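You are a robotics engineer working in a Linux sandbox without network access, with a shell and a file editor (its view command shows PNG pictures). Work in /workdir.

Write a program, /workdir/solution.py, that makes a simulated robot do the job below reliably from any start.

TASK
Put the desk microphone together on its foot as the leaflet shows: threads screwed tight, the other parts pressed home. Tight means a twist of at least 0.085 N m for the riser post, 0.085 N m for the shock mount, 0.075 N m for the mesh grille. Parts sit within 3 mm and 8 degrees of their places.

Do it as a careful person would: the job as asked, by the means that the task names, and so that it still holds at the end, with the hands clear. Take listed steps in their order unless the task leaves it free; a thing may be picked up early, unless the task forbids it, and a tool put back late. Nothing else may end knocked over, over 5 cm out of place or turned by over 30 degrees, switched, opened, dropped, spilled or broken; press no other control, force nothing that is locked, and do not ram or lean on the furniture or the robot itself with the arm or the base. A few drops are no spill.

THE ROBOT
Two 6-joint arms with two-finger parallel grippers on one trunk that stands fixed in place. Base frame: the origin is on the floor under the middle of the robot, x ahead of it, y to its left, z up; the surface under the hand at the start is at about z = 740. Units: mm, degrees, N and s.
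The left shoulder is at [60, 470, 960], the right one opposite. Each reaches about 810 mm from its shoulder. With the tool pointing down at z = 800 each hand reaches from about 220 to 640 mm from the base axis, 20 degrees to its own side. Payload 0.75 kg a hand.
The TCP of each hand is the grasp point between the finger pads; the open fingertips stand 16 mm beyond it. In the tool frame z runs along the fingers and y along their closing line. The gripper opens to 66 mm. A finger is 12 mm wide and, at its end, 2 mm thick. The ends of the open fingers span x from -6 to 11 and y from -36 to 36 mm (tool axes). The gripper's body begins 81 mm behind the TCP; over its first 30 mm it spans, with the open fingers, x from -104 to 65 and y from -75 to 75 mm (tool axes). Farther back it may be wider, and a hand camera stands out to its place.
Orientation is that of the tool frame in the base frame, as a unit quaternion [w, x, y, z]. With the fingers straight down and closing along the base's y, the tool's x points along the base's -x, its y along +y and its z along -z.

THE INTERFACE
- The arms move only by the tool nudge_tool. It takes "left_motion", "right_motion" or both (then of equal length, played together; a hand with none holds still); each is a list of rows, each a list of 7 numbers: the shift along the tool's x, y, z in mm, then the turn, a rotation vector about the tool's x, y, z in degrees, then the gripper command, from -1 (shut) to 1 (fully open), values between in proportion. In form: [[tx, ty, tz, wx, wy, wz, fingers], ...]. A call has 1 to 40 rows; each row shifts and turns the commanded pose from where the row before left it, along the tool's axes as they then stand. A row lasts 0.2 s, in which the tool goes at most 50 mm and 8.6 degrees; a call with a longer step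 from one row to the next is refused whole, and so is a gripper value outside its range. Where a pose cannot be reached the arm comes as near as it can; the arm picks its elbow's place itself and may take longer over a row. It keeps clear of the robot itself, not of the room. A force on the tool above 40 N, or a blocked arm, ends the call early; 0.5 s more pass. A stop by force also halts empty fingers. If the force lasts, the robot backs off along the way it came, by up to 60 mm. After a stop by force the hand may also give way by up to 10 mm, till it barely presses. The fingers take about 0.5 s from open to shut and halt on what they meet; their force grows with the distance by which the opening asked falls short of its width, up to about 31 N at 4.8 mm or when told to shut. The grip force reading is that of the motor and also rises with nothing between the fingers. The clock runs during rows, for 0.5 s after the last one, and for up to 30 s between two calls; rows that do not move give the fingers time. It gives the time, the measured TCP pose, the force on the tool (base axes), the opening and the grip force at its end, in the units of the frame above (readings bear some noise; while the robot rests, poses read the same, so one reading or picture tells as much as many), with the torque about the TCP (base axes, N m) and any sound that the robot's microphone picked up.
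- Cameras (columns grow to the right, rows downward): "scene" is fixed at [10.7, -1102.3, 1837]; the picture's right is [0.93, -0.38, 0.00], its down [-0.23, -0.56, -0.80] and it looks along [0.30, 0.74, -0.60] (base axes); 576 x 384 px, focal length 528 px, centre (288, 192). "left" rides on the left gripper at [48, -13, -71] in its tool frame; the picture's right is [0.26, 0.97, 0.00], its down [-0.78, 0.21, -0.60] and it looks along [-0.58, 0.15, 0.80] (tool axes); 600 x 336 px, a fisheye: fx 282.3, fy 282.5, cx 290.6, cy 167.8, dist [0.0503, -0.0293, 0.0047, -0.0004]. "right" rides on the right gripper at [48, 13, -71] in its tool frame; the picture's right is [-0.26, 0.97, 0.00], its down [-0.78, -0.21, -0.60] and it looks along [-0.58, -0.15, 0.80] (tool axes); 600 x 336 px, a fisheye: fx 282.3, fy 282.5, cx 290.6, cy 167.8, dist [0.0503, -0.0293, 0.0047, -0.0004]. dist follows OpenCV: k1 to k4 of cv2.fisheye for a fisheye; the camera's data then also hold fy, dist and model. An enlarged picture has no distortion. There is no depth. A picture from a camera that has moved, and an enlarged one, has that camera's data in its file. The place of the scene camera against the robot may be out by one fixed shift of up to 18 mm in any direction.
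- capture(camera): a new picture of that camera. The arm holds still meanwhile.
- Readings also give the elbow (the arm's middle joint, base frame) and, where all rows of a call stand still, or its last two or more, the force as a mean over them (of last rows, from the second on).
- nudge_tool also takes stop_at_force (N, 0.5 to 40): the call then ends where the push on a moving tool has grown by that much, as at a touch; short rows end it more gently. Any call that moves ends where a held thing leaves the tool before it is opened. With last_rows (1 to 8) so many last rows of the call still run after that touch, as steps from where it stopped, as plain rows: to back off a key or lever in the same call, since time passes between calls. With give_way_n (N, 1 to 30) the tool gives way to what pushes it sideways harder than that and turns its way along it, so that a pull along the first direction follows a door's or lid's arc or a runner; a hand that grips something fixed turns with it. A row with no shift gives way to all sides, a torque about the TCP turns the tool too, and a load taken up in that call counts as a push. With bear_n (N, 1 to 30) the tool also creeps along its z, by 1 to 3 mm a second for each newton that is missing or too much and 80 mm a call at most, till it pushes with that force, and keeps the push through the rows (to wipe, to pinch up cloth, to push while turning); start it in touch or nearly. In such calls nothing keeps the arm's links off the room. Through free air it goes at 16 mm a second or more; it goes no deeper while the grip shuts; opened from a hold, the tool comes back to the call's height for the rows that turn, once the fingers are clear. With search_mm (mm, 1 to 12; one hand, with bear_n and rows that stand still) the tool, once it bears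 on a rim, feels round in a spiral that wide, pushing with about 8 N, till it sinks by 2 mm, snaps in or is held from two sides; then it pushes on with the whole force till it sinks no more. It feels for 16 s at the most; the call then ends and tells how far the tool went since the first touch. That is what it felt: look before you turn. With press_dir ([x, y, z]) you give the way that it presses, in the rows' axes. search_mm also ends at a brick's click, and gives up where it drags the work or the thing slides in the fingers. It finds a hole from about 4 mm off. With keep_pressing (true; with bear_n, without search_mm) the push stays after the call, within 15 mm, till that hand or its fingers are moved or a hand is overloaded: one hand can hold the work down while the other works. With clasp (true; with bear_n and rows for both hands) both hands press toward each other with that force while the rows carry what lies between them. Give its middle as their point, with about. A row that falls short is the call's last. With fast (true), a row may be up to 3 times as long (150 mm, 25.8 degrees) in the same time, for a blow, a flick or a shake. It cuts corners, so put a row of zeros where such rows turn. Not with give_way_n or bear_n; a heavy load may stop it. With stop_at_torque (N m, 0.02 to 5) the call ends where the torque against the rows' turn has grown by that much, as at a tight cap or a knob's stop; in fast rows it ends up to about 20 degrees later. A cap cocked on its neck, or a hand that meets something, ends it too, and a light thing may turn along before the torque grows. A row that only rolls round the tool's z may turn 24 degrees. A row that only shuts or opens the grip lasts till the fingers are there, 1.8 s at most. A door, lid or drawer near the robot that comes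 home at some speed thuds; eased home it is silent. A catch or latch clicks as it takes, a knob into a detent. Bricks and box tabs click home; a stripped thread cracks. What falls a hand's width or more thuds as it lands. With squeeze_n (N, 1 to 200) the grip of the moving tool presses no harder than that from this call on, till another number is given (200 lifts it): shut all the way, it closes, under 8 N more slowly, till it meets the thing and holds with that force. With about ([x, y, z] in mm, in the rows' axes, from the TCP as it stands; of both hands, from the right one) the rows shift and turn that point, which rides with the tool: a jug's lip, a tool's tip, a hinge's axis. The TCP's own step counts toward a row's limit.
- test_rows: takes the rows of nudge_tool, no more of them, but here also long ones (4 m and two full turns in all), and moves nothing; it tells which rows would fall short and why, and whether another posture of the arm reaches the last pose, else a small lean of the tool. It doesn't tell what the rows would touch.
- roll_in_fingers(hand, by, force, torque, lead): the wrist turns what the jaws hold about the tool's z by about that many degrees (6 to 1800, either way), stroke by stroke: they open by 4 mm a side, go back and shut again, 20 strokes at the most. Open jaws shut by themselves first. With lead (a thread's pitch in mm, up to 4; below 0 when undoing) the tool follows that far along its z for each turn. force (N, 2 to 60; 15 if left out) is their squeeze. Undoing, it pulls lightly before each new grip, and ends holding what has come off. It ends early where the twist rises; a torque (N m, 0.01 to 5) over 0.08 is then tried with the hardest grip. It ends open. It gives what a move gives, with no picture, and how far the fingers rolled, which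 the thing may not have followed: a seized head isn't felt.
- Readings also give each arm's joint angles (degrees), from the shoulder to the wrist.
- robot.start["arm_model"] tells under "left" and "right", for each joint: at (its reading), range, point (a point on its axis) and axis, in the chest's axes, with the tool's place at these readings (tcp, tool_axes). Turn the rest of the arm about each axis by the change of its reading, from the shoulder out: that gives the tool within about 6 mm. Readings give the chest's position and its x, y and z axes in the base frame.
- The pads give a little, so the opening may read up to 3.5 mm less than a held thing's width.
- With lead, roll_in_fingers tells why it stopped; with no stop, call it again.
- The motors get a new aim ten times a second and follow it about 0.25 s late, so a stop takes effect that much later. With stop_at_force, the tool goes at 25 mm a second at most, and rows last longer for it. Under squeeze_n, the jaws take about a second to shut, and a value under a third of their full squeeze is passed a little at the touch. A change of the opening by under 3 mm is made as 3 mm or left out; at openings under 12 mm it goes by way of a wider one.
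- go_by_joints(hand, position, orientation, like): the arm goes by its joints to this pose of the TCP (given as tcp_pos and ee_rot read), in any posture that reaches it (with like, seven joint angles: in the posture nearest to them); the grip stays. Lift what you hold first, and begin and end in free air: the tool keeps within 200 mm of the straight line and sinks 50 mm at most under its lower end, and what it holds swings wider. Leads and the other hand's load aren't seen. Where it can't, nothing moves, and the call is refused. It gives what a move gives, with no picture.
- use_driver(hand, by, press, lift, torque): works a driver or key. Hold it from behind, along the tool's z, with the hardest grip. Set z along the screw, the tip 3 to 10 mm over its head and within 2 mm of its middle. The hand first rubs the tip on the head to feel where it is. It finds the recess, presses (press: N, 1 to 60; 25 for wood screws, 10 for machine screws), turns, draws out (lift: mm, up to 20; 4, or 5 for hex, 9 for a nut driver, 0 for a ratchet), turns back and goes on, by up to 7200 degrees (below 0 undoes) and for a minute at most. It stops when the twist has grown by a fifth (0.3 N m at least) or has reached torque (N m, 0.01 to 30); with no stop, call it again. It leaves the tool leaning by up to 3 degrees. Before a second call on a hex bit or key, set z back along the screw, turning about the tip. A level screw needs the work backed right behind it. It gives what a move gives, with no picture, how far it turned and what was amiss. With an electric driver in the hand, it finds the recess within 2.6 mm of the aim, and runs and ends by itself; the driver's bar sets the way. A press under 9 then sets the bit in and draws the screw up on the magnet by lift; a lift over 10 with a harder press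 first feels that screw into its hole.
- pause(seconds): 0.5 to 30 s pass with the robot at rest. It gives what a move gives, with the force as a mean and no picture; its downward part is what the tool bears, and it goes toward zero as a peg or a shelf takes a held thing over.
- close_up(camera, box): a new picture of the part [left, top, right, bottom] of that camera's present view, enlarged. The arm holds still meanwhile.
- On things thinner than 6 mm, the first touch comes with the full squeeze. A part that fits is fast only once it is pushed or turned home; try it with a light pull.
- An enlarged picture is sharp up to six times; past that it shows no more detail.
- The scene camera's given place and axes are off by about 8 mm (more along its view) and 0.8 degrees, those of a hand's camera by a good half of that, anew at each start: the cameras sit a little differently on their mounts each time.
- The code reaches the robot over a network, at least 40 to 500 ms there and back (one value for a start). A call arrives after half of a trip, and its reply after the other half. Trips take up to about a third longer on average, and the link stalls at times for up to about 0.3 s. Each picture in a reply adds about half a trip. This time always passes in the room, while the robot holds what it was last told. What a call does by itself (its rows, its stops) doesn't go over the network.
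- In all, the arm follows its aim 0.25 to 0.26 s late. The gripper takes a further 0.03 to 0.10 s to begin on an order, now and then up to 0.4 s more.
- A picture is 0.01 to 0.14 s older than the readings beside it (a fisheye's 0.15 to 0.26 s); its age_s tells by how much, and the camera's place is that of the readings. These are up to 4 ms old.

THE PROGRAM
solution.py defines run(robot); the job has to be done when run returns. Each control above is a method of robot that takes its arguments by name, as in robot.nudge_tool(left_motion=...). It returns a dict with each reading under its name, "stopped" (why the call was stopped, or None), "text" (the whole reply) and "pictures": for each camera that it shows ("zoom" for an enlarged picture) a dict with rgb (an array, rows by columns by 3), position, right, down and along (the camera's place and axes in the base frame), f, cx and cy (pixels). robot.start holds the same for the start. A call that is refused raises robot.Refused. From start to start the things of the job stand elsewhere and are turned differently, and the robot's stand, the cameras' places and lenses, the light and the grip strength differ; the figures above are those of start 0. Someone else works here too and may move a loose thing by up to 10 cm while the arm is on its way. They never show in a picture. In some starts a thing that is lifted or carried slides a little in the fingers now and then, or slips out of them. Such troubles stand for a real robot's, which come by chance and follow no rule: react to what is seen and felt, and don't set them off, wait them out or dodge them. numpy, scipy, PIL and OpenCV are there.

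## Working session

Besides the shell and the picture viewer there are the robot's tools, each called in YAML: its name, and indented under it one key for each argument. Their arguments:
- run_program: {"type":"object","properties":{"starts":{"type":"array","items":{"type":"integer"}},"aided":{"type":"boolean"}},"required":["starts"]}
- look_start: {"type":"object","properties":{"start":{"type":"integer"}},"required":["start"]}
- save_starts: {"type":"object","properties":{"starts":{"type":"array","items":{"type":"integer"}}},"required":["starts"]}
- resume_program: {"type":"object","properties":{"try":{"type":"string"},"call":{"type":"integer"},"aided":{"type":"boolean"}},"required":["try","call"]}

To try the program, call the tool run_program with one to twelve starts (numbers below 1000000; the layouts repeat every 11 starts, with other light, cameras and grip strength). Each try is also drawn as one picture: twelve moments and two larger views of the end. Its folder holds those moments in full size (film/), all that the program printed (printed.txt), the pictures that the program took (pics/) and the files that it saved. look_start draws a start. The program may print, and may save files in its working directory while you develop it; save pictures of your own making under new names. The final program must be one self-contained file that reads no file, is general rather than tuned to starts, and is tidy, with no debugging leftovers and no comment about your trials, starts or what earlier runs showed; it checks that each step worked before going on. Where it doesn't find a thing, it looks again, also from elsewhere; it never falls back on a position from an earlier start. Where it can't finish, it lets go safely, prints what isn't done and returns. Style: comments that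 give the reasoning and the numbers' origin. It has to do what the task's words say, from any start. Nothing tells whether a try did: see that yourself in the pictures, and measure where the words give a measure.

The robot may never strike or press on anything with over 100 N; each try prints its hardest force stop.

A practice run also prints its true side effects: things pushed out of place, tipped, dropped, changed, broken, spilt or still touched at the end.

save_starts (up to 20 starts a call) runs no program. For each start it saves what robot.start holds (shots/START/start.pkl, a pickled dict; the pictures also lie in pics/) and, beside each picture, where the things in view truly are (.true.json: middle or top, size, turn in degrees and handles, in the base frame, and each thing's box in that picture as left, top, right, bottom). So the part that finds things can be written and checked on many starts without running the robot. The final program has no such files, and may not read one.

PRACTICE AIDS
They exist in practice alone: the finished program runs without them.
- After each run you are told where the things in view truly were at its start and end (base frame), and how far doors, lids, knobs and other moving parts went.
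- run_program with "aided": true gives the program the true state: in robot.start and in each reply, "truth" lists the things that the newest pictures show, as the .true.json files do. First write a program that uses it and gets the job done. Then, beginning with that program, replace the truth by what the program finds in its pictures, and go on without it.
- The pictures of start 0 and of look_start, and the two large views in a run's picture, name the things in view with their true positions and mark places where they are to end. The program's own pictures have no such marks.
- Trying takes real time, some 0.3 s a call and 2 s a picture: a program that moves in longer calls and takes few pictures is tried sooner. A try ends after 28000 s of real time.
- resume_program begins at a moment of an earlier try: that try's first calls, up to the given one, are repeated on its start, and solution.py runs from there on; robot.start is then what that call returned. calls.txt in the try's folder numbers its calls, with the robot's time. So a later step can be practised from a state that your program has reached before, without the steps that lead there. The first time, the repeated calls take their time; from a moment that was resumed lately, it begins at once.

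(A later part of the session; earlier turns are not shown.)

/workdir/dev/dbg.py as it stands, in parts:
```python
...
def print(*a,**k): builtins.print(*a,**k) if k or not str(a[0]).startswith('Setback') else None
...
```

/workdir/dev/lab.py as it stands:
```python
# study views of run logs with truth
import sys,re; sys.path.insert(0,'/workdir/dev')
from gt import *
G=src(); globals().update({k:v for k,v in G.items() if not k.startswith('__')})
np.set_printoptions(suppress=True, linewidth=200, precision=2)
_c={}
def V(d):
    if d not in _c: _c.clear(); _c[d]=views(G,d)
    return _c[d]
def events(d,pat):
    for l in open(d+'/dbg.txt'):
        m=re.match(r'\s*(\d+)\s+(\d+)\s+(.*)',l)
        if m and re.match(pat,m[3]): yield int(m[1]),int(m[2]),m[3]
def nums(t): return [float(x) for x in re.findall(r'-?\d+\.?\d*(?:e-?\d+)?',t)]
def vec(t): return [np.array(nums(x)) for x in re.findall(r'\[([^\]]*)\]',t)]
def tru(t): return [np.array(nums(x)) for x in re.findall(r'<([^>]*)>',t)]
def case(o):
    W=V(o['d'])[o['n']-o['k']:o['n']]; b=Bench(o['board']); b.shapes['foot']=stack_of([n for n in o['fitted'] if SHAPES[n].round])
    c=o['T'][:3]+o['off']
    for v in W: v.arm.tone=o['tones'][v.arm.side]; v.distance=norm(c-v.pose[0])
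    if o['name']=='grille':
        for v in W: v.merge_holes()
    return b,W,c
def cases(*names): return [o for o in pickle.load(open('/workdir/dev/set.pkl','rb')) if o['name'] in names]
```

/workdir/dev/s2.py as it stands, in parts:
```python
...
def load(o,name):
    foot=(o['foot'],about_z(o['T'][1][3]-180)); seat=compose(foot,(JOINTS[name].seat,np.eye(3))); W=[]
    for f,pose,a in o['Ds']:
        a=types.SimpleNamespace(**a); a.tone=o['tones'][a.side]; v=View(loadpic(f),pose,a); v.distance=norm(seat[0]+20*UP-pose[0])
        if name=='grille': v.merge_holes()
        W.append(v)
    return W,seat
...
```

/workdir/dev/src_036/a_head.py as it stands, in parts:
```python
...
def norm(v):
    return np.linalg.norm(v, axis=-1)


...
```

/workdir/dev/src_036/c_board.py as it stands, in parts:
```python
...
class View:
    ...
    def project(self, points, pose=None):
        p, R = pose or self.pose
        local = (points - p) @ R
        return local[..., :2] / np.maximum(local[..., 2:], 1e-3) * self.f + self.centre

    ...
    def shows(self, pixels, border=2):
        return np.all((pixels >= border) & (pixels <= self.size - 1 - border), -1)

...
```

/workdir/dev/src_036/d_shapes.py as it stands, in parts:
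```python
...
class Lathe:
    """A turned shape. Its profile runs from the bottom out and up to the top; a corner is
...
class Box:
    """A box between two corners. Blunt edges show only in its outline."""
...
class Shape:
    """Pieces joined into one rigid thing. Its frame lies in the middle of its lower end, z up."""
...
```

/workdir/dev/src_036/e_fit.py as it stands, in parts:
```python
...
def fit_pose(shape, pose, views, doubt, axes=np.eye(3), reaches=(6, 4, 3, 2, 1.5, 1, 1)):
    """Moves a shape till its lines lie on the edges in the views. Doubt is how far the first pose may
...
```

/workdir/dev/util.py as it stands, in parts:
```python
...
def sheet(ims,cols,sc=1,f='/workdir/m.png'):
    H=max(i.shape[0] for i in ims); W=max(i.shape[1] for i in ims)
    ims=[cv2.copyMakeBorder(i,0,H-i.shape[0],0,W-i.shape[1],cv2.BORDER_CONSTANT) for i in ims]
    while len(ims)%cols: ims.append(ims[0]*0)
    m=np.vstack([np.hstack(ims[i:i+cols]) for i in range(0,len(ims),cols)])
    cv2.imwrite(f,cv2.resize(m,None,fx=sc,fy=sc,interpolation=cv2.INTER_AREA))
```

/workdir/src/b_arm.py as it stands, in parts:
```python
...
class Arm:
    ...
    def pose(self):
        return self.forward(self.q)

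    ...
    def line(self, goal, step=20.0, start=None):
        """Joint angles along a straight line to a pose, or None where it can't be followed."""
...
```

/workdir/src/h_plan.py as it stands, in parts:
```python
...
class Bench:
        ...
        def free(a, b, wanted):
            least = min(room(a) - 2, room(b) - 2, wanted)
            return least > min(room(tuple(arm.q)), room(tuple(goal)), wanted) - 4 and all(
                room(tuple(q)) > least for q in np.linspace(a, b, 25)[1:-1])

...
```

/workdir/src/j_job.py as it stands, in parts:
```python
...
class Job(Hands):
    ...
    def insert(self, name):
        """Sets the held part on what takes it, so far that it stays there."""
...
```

View /workdir/m.png

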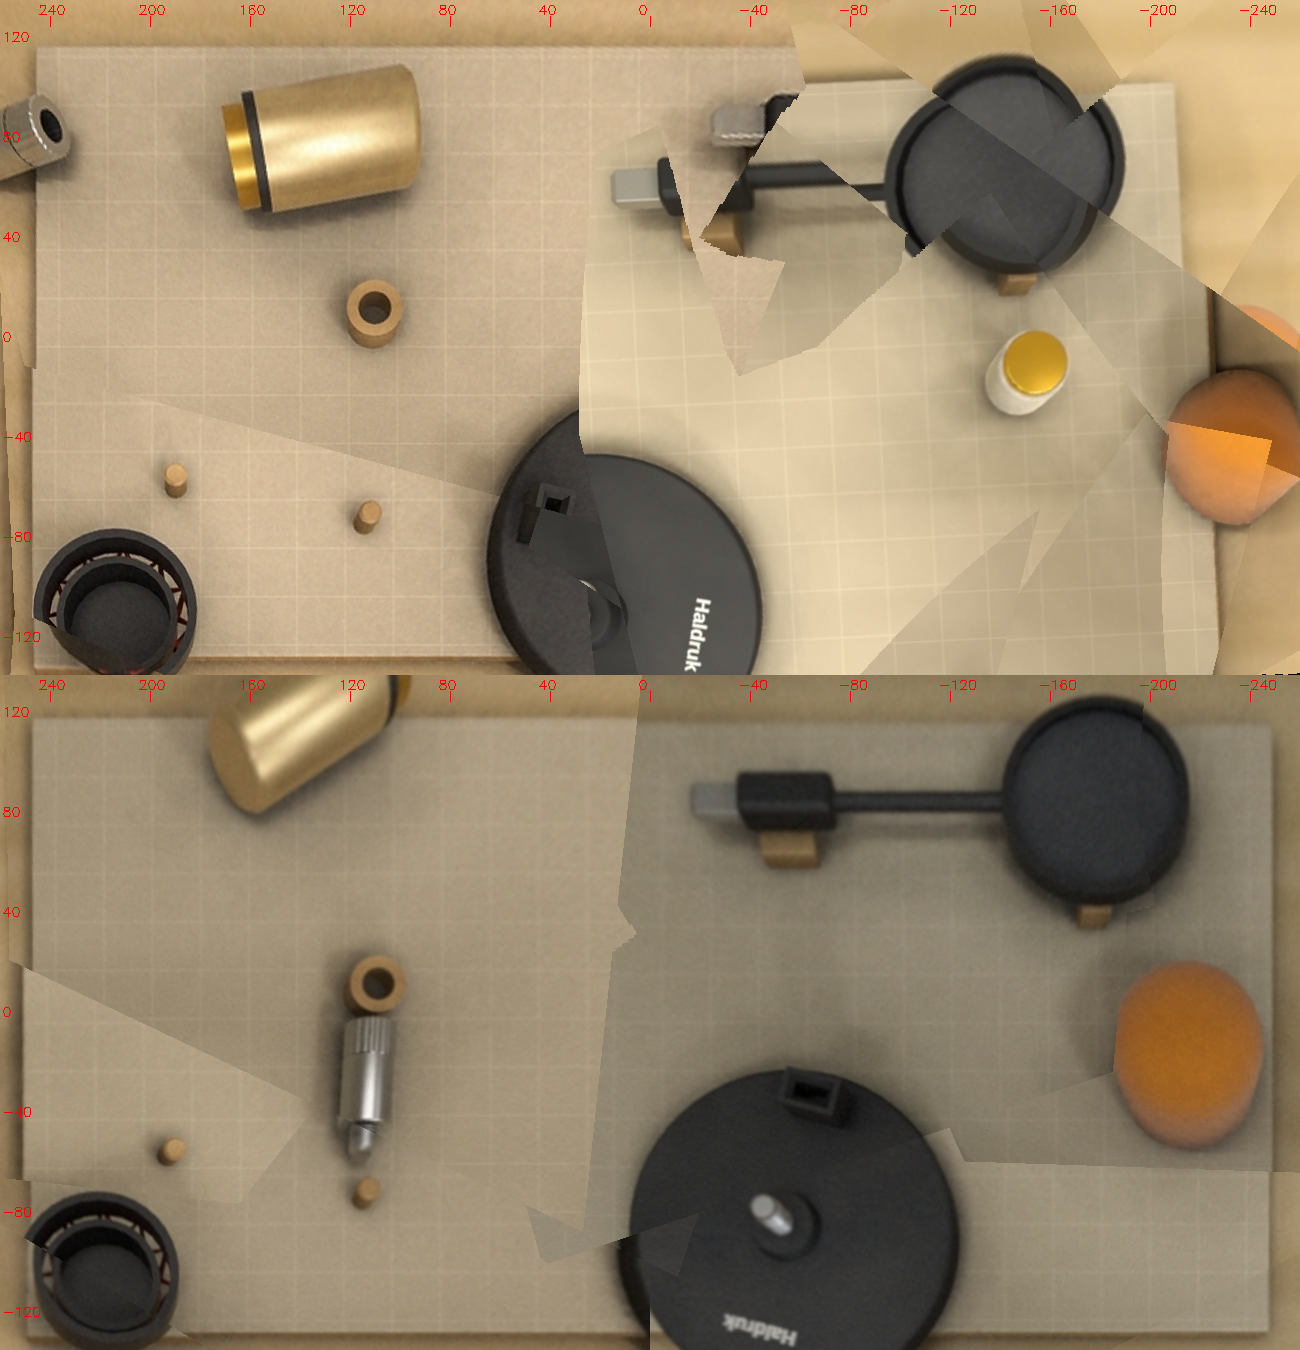

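```bash
cd /workdir; sed -n '/def views/,/^def /p' dev/util.py; head -4 runs/036_start56/dbg.txt | cut -c1-250; grep -h " board " runs/03[67]*/dbg.txt | cut -c1-200
```

```text
def views(G,d):
    """View objects of a run, with the dev notes"""
    V=pickle.load(open(d+'/views.pkl','rb')); fs=sorted(glob.glob(d+'/pics/*zoom.png'),key=lambda f:int(f.split('/')[-1].split('_')[0])); out=[]
    class A: pass
    for v in V:
        if v['n'] is None: continue
        a=None
        if v['side']: a=A(); a.side=v['side']; a.mount=v['cal'][2]; a.reading=v['reading']; a.width=v['opening']
        w=G['View'](loadpic(fs[v['n']]),v['pose'],a); w.note=v; w.file=fs[v['n']]
        out.append(w)
    return out
def rectify(v,o,ax,ay,xr,yr,s=4,step=10):
  27   8 calibrated left 8 8
  52  16 calibrated right 8 5
  77  24 calibrated right 16 12
  77  24 board [567.76  66.72 748.  ] [(array([ 0.45,  0.13, -0.21,  0.69, -2.03,  0.07]), array([0.  , 4.01, 0.31])), (array([-2.77, -0.23, -0.36,  7.14,  1.33,  1.48]), array([ 0.  , -4.01, -1.41]))]
  77  24 board [567.76  66.72 748.  ] [(array([ 0.45,  0.13, -0.21,  0.69, -2.03,  0.07]), array([0.  , 4.01, 0.31])), (array([-2.77, -0.23, -0.36,  7.14,  1.33,  1.48]), array([ 0.  , -4.01, -1.41]))
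  52  16 board [566.14  70.51 748.  ] [(array([-1.48, -0.35,  0.52,  3.32, -0.21,  0.59]), array([0.  , 0.06, 0.13])), (array([ 0.83,  0.05,  0.28, -2.16, -1.5 ,  1.4 ]), array([ 0.  , -0.06, -0.  ]))
  52  16 board [509.53 129.07 748.  ] [(array([-1.26,  0.06, -0.37,  2.28,  3.02, -0.08]), array([ 0.  ,  1.14, -1.  ])), (array([ 1.3 , -0.  ,  0.13, -1.64, -0.76,  0.42]), array([-0.  , -1.14, -0.04
  52  16 board [559.42 -27.64 748.  ] [(array([-0.29, -0.28,  0.46, -0.23,  1.63,  0.59]), array([ 0.  , -0.58,  0.34])), (array([ 0.95,  0.36, -0.37, -2.07,  1.59,  4.06]), array([-0.  ,  0.58,  0.04
  52  16 board [559.51  68.43 748.  ] [(array([-0.64, -0.03, -0.09,  2.65,  1.73,  4.69]), array([0.  , 1.66, 0.12])), (array([ 0.52, -0.17,  0.29, -0.86,  0.69, -1.7 ]), array([ 0.  , -1.66, -0.38]))
  52  16 board [569.81 -53.58 748.  ] [(array([-1.26,  0.04, -0.22,  2.62,  2.73,  0.94]), array([ 0.  ,  2.07, -0.21])), (array([ 0.55, -0.14,  0.34,  0.37, -0.37,  2.66]), array([-0.  , -2.07,  0.25
  77  24 board [565.81  71.52 748.  ] [(array([ 0.42,  0.05, -0.01, -1.16, -0.29, -2.2 ]), array([-0.  ,  1.13, -0.11])), (array([-0.93, -0.18, -0.26,  3.21, -0.05,  0.01]), array([ 0.  , -1.13, -0.89
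  52  16 board [516.47 122.19 748.  ] [(array([-0.21,  0.03, -0.08, -0.  , -0.12, -4.69]), array([0.  , 1.12, 0.16])), (array([-0.8 ,  0.13, -0.24,  2.62, -0.39,  1.34]), array([-0.  , -1.12,  0.09]))
  52  16 board [559.98 -27.89 748.  ] [(array([ 1.41, -0.04,  0.4 , -4.26,  0.62,  0.84]), array([ 0.  , -0.  ,  0.48])), (array([-0.73, -0.1 ,  0.12,  2.52,  1.19,  3.48]), array([0.  , 0.  , 0.18]))
  52  16 board [568.12 -25.01 748.  ] [(array([-1.73,  0.05, -0.4 ,  4.71,  1.72,  2.94]), array([-0.  ,  3.21, -0.33])), (array([ 0.26,  0.38, -0.67,  1.28, -0.21,  0.37]), array([-0.  , -3.21, -0.19
  52  16 board [566.73  73.12 748.  ] [(array([-0.54, -0.16,  0.3 ,  0.89, -0.28,  3.88]), array([0.  , 1.16, 0.32])), (array([-0.33, -0.18,  0.25,  2.25, -1.74, -0.99]), array([ 0.  , -1.16,  0.47]))
  77  24 board [567.71  65.68 748.  ] [(array([ 0.65,  0.17, -0.22,  0.75, -2.02,  0.41]), array([0.  , 4.06, 0.34])), (array([-2.78, -0.27, -0.42,  7.23,  1.23,  1.41]), array([ 0.  , -4.06, -1.37]))
  52  16 board [566.26  70.49 748.  ] [(array([-1.44, -0.37,  0.55,  3.41, -0.21,  0.91]), array([ 0.  , -0.22,  0.07])), (array([ 0.92,  0.09,  0.14, -2.11, -1.53,  1.17]), array([-0.  ,  0.22,  0.01
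  52  16 board [510.21 127.83 748.  ] [(array([-1.09,  0.12, -0.42,  2.23,  3.05, -0.11]), array([ 0.  ,  0.98, -0.57])), (array([ 1.09,  0.  ,  0.02, -1.56, -0.82,  0.13]), array([ 0.  , -0.98, -0.07
  52  16 board [559.32 -29.26 748.  ] [(array([-0.2 , -0.2 ,  0.39, -0.19,  1.65,  0.98]), array([ 0.  , -1.67,  0.25])), (array([ 0.87,  0.15, -0.21, -2.02,  1.58,  3.56]), array([-0.  ,  1.67, -0.87
  52  16 board [559.48  68.84 748.  ] [(array([-0.72, -0.02, -0.03,  2.61,  1.72,  4.95]), array([0.  , 2.02, 0.21])), (array([ 0.37, -0.06,  0.21, -0.91,  0.66, -1.41]), array([ 0.  , -2.02,  0.12]))
  52  16 board [569.77 -54.24 748.  ] [(array([-1.23,  0.03, -0.16,  2.58,  2.77,  0.33]), array([0.  , 2.05, 0.04])), (array([ 0.36, -0.12,  0.26,  0.37, -0.41,  1.86]), array([ 0.  , -2.05,  0.21]))
  52  16 board [565.93  71.91 748.  ] [(array([ 0.38,  0.06, -0.05, -1.18, -0.29, -2.4 ]), array([ 0.  ,  1.01, -0.09])), (array([-0.81, -0.16, -0.25,  3.25, -0.11,  0.42]), array([ 0.  , -1.01, -0.43
  52  16 board [516.59 122.09 748.  ] [(array([-0.11,  0.01, -0.06,  0.1 , -0.14, -4.37]), array([-0.  ,  0.92,  0.03])), (array([-0.7 ,  0.14, -0.3 ,  2.66, -0.44,  1.65]), array([ 0.  , -0.92,  0.16
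  52  16 board [559.89 -26.58 748.  ] [(array([ 1.26, -0.12,  0.48, -4.18,  0.56,  0.97]), array([ 0.  ,  0.2 , -0.03])), (array([-0.61, -0.09,  0.22,  2.53,  1.24,  2.71]), array([ 0.  , -0.2 ,  0.33
  52  16 board [568.23 -24.06 748.  ] [(array([-1.87,  0.03, -0.33,  4.62,  1.73,  3.29]), array([ 0.  ,  3.16, -0.39])), (array([ 0.29,  0.39, -0.62,  1.33, -0.2 , -0.73]), array([ 0.  , -3.16,  0.12
  52  16 board [566.68  73.21 748.  ] [(array([-0.6 , -0.13,  0.28,  0.85, -0.3 ,  3.57]), array([0.  , 1.45, 0.35])), (array([-0.41, -0.12,  0.21,  2.15, -1.63, -1.36]), array([-0.  , -1.45,  0.27]))
  77  24 board [567.59  65.52 748.  ] [(array([ 0.66,  0.15, -0.17,  0.72, -2.02, -0.13]), array([0.  , 4.04, 0.58])), (array([-2.85, -0.27, -0.44,  7.21,  1.27,  0.87]), array([ 0.  , -4.04, -1.68]))
  52  16 board [566.29  70.56 748.  ] [(array([-1.5 , -0.36,  0.58,  3.34, -0.23,  0.75]), array([ 0.  , -0.21,  0.12])), (array([ 0.81,  0.09,  0.19, -2.12, -1.55,  1.25]), array([0.  , 0.21, 0.29]))
```

```bash
cd /workdir; cat > /tmp/fx3.py <<'EOF'
import sys; sys.path.insert(0,'/workdir/dev')
from lab import *
import glob
for d in sys.argv[1:]:
    S=pickle.load(open(glob.glob(d+'/state_*')[0],'rb')); board=S[5][0]
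    W=V(d)[16:]
    for nm,(x,y),rs,hs in (('peg1',(-71,113),(4,4.5,5),(8,9,10,11,12)),('peg2',(-55,190),(4,4.5,5),(8,9,10,11,12)),('ring',(10,110),(10.5,11,11.5,12),(10,12,13,14,16))):
        c=board[0]+board[1]@[x,y,0]
        ok=[v for v in W if v.free(v.project(c)) and v.shows(v.project(c),60) and (c-v.pose[0])@v.pose[1][:,2]>50 and norm(v.pose[0]-c)<330]
        ok.sort(key=lambda v:norm(v.pose[0]-c)/v.f); ok=ok[:7]; res=[]
        for r in rs:
            for h in hs:
                prof=[(0,0,0,'steel'),(r,0,1,'steel'),(r,h,1,'steel')]+([(6,h,1,'steel'),(6,1,0,'steel'),(0,1,0,'')] if nm=='ring' else [(0,h,0,'')])
                p,s=fit_pose(Shape(Lathe(*prof),step=1.5),(c,np.eye(3)),ok,(3,3,0.3,.1,.1,.1),reaches=(4,3,2,1.5,1))
                res.append((s,r,h,(p[0]-board[0])@board[1]))
        res.sort(key=lambda t:-t[0]); print(d[-2:],nm,len(ok),[(round(float(s),2),r,h,p.round(1).tolist()) for s,r,h,p in res[:2]],flush=True)
EOF
python3 /tmp/fx3.py runs/036_start{57,59,61,64}; grep -n "found filter\|FALL filter" runs/037_start{71,77}/dbg.txt | cut -c1-150
```

```text
runs/037_start71/dbg.txt:6:  77  28 found filter 1.2 [638.17 -77.67 764.62] [-0. -1.  0.] <643 -48 765 y0 t90>
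runs/037_start71/dbg.txt:57: 244  87 found filter 1.0 [640.11 -78.24 762.35] [ 0.02 -1.   -0.03] <643 -48 765 y0 t90>
runs/037_start71/dbg.txt:167: 628 200 found filter 1.07 [638.52 -78.38 765.  ] [-0. -1.  0.] <643 -48 765 y0 t90>
runs/037_start71/dbg.txt:329:1111 332 FALL filter [262.3  -66.64 807.65]
runs/037_start71/dbg.txt:340:1172 357 found filter 0.82 [212.94  16.77 745.36] [-0.34  0.94 -0.  ] <228 -10 746 y-160 t91>
runs/037_start71/dbg.txt:352:1239 386 found filter 0.77 [211.7   18.94 743.98] [-0.33  0.94 -0.02] <228 -10 746 y-160 t91>
runs/037_start77/dbg.txt:6:  77  28 found filter 1.15 [646.02 -73.38 763.43] [-0.   -1.   -0.01] <643 -48 765 y0 t90>
runs/037_start77/dbg.txt:266: 769 172 FALL filter [660.59  54.91 927.48]
runs/037_start77/dbg.txt:276: 821 192 found filter 0.81 [698.27 -63.07 754.78] [ 0.05 -1.    0.  ] <696 -37 756 y-176 t90>
runs/037_start77/dbg.txt:293: 899 223 found filter 0.79 [702.28 -60.88 754.34] [ 0.08 -1.    0.02] <696 -37 756 y-176 t90>Traceback (most recent call last):
  File "/tmp/fx3.py", line 14, in <module>
    p,s=fit_pose(Shape(Lathe(*prof),step=1.5),(c,np.eye(3)),ok,(3,3,0.3,.1,.1,.1),reaches=(4,3,2,1.5,1))
                 ~~~~~^^^^^^^^^^^^^^^^^^^^^^^
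  File "<string>", line 783, in __init__
ValueError: slice step cannot be zero
```

```bash
cd /workdir; sed -i 's/step=1.5)/step=1.0)/' /tmp/fx3.py; python3 /tmp/fx3.py runs/036_start{57,59,61,64}
cat > /tmp/fx4.py <<'EOF'
import sys; sys.path.insert(0,'/workdir/dev')
from lab import *
import glob
ims=[]
B=[Box((x - a, y - b, 0), (x + a, y + b, h), "wood") for x,y,a,b,h in eval(sys.argv[1])]
for d,n0 in (('runs/037_start71',335),('runs/037_start77',175)):
    S=pickle.load(open(glob.glob(d+'/state_*')[0],'rb')); board=S[5][0]
    W=V(d)[n0:]
    c=board[0]+board[1]@[75,-115,5]
    for fx in B:
      c=board[0]+board[1]@fx.middle
      ok=[v for v in W if v.free(v.project(c)) and v.shows(v.project(c),60) and (c-v.pose[0])@v.pose[1][:,2]>50]
      ok.sort(key=lambda v:norm(v.pose[0]-c)/v.f)
      for v in ok[:8:2]:
            k=3; im=cv2.resize(v.rgb[...,::-1],None,fx=k,fy=k,interpolation=cv2.INTER_CUBIC); s=k*v.f/norm(v.pose[0]-c)
            cor=np.array([[i,j,l] for i in(-1,1) for j in(-1,1) for l in(-1,1)])
            P=(v.project((fx.middle+cor*fx.half)@board[1].T+board[0])+0.5)*k
            for a in range(8):
                for b in range(a):
                    if (cor[a]!=cor[b]).sum()==1: cv2.line(im,P[a].astype(int),P[b].astype(int),(0,0,255),2)
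            u=v.project(c)*k; h=int((norm(fx.half)+15)*s); im=cv2.copyMakeBorder(im,h,h,h,h,0)[int(u[1]):int(u[1])+2*h,int(u[0]):int(u[0])+2*h]
            im=cv2.resize(im,(350,350),interpolation=cv2.INTER_AREA); ims.append(im)
sheet(ims,4)
EOF
python3 /tmp/fx4.py "[(76,-56,16,11,10),(78,-178,45,6,13)]"
```

```text
57 peg1 3 [(0.77, 4.5, 9, [-69.8, 112.2, -0.2]), (0.72, 4.5, 8, [-69.7, 112.2, 0.2])]
57 peg2 5 [(0.49, 4.5, 9, [-55.0, 190.2, 0.0]), (0.47, 4.5, 8, [-54.9, 190.2, 0.2])]
57 ring 1 [(0.75, 11, 12, [10.2, 110.3, -0.0]), (0.71, 11, 13, [9.8, 110.3, -0.0])]
59 peg1 3 [(0.61, 4.5, 9, [-69.7, 112.1, -0.3]), (0.59, 4.5, 8, [-69.6, 112.1, 0.0])]
59 peg2 5 [(0.71, 4.5, 9, [-54.8, 190.3, 0.0]), (0.68, 4.5, 8, [-54.6, 190.2, 0.3])]
59 ring 4 [(0.5, 11, 12, [10.6, 110.1, -0.3]), (0.42, 10.5, 12, [10.4, 110.1, -0.1])]
61 peg1 3 [(0.62, 4.5, 8, [-69.9, 112.1, 0.1]), (0.62, 4.5, 9, [-70.2, 112.3, -0.1])]
61 peg2 5 [(0.52, 4.5, 9, [-54.9, 190.1, -0.1]), (0.51, 4.5, 8, [-54.7, 190.1, 0.1])]
61 ring 1 [(0.76, 11, 12, [10.9, 109.5, 0.0]), (0.72, 11, 13, [10.6, 109.7, -0.0])]
64 peg1 7 [(0.56, 4.5, 9, [-69.9, 112.6, 0.1]), (0.53, 4.5, 8, [-69.8, 112.5, 0.5])]
64 peg2 2 [(0.48, 4.5, 11, [-55.7, 190.9, 0.1]), (0.46, 4.5, 10, [-55.5, 190.9, 0.2])]
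64 ring 4 [(0.44, 11, 10, [10.1, 110.2, 0.3]), (0.44, 11, 12, [9.8, 110.4, -0.0])]
```

View /workdir/m.png

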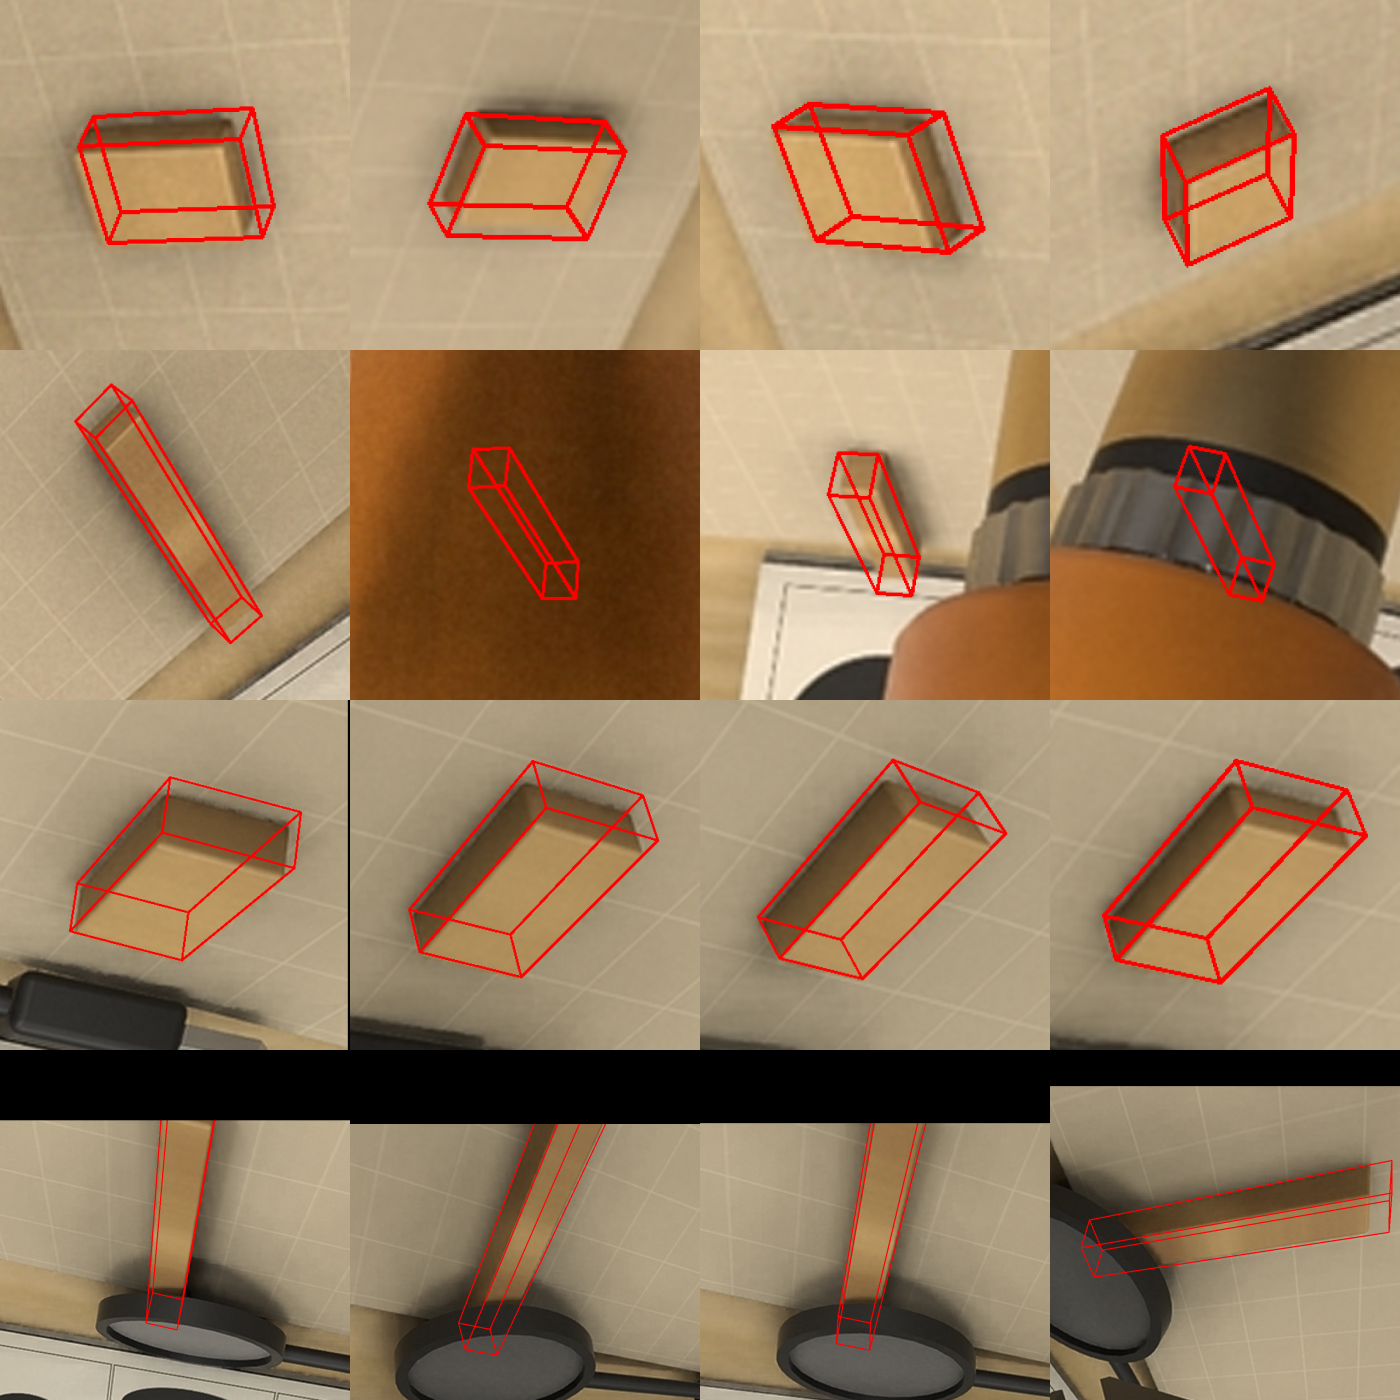

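```bash
cd /workdir; for d in runs/036_start* runs/037_start*; do grep -H -B4 -E "TROUBLE.*(force|out of reach|get round|shut to)" $d/dbg.txt | grep -v "study\|STATE" | cut -c6-215 | sed 's/.dbg.txt//; s/(the readings.*//' | head -12; done | head -120
```

```text
036_start57-  88  32 take riser left [38.03 66.24 43.97 41.17 61.78 46.48] 7.5 [ 0.  0. 46.]
036_start57-  90  33   confirm riser 0.47 [-1.05 -1.08 -0.61] [ 0.85  0.53 -0.01]
036_start57-  92  33   at [-1.19  0.61 -2.46] [-12.8  12.6   5.7]
036_start57-  93  33   width 18.8
036_start57:  93  33 TROUBLE the fingers shut to 18.8 mm on the riser
036_start61- 317  70 take body left [ 35.05  68.5   42.19  28.24  25.12 -44.83] 3.7 [ 0.  0. 45.]
036_start61- 319  71   confirm body 0.74 [ 0.34 -0.52 -0.25] [-0.55  0.83  0.  ]
036_start61- 327  71   at [ 0.25  0.4  -2.74] [-17.4  11.3   4.4]
036_start61- 328  71   width 37.1
036_start61: 330  71 TROUBLE the left arm was stopped: stopped in row 5 (left hand): the force on the tool passed its limit at 40 N 
037_start68- 525 119   at [-0.63 -1.89  0.4 ] [-13.   11.8   2.3]
037_start68- 526 119   width 23.8
037_start68- 529 120   in hand capsule [0.56, 0.34, 0.2, 0.21, 0.13, 0.07, 0.13, 0.34, 0.49, 0.44, 0.56] [ 1.76 -0.24 -2.52] [-0.47 -0.01 -0.88] was [ 3.    0.   -2.26] [-0.5   0.   -0.87] 23.8
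037_start68- 533 120 put capsule [  31.04   34.12  109.13   45.4    41.3  -115.18] [-0.96  0.77 -0.45] [-7.2  3.   8.6]
037_start68: 534 120 TROUBLE the left arm was stopped: stopped in row 1 (left hand): the force on the tool passed its limit at 40 N 

037_start68- 775 223 take capsule right [ 23.96  45.32  82.58  35.07  50.96 -28.36] 5.3 [ 0.  0. 20.]
037_start68- 777 224   confirm capsule 0.3 [ 0.19  1.03 -0.02] [0.87 0.46 0.15]
037_start68- 783 224   at [2.76 0.81 1.47] [-8.6 -4.3  3.7]
037_start68- 784 224   width 0.0
037_start68: 784 224 TROUBLE the fingers shut to 0.0 mm on the capsule

037_start73- 169  53 take riser left [61.1  63.66 39.53  3.01 83.02 10.04] 0.4 [ 0.  0. 27.]
037_start73- 171  54   confirm riser 0.25 [ 1.96 -0.46  0.24] [ 0.56 -0.71  0.43]
037_start73- 176  54   at [-0.68  1.67 -4.42] [ 3.  -4.5  2.7]
037_start73- 177  54   width 18.9
037_start73: 179  54 TROUBLE the left arm was stopped: stopped in row 5 (left hand): the force on the tool passed its limit at 40 N 

037_start73- 293 100 take riser right [40.4  60.19 48.77  2.75 80.98  9.18] 2.4 [ 0.  0. 46.]
037_start73- 295 101   confirm riser 0.31 [ 0.46 -0.71 -0.07] [0.82 0.48 0.31]
037_start73- 298 101   at [-1.07  0.08 -1.16] [6.9 6.  7.9]
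037_start73- 299 101   width 0.0
037_start73: 299 101 TROUBLE the fingers shut to 0.0 mm on the riser

037_start74- 322  80   stroke 269 False 3.8 [-1.18 -0.18  1.26] F [-0.2  0.9 -0.4] Tz -0.05 w 56.3 <296 13 819 y-149 t0> <296 13 756 y34 t0>
037_start74- 326  81   confirm mount 0.79 [ 0.83  0.45 -0.06] [0. 0. 1.]
037_start74- 329  81   width 56.3
037_start74- 332  81   stroke 267 True 3.0 [-0.72 -0.67  0.71] F [-2.4  5.6 -1.1] Tz 0.17 w 55.6 <296 13 817 y-58 t0> <296 13 756 y34 t0> stopped in row 33 (left hand): the torque grew by the amount ask
037_start74: 336  81 TROUBLE the left arm was stopped: out of reach
037_start77- 394  89 take capsule left [ 35.02  41.38  84.17   0.46  54.05 -15.25] 0.0 [ 0.  0. 20.]
037_start77- 396  90   confirm capsule 0.8 [-0.35  0.17  0.03] [0.   0.01 1.  ]
037_start77- 399  90   at [ 0.22  0.63 -0.39] [ 2.4 -0.2  3.5]
037_start77- 400  90   width 0.0
037_start77: 400  90 TROUBLE the fingers shut to 0.0 mm on the capsule
037_start78- 835 188 take filter left [ 45.38  64.95  45.47  37.29  78.94 -87.6 ] 5.5 [  0.   0. 100.]
037_start78- 837 189   confirm filter 0.32 [ 0.27  1.18 -0.49] [ 0.58  0.81 -0.08]
037_start78- 840 189   at [-0.32  0.46 -0.36] [ 2.6 -1.4  2.1]
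037_start78- 841 189   width 0.0
037_start78: 841 189 TROUBLE the fingers shut to 0.0 mm on the filter

037_start78- 878 205 take filter left [48.   63.73 48.38 32.5  88.14 58.06] 6.3 [ 0.  0. 75.]
037_start78- 880 206   confirm filter 0.29 [ 0.19 -0.11 -0.04] [ 0.95  0.3  -0.13]
037_start78- 882 206   at [-0.51  0.63 -1.37] [ 12.  -11.1  -4.2]
037_start78- 883 206   width 0.0
037_start78: 883 206 TROUBLE the fingers shut to 0.0 mm on the filter
```

```bash
cd /workdir; wc -l src/*.py solution.py; cmp solution.py dev/final_044.py && echo same; grep -n "FIXTURES" -r src; ls runs | tail -15
```

```text
    91 src/a_head.py
   300 src/b_arm.py
   271 src/c_board.py
   163 src/d_shapes.py
    64 src/e_fit.py
    70 src/f_parts.py
   201 src/g_search.py
   308 src/h_plan.py
   188 src/i_eyes.py
   562 src/j_job.py
  2201 solution.py
  4419 total
same
src/h_plan.py:10:FIXTURES = [Box((x - a, y - b, 0), (x + a, y + b, h), "wood")
src/h_plan.py:81:        found += [fixture.distance(local) for fixture in FIXTURES]
041_start68
042_start71
043_start72
044_start80
044_start81
044_start82
044_start83
044_start84
044_start85
044_start86
044_start87
044_start88
044_start89
044_start90
044_start91
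```

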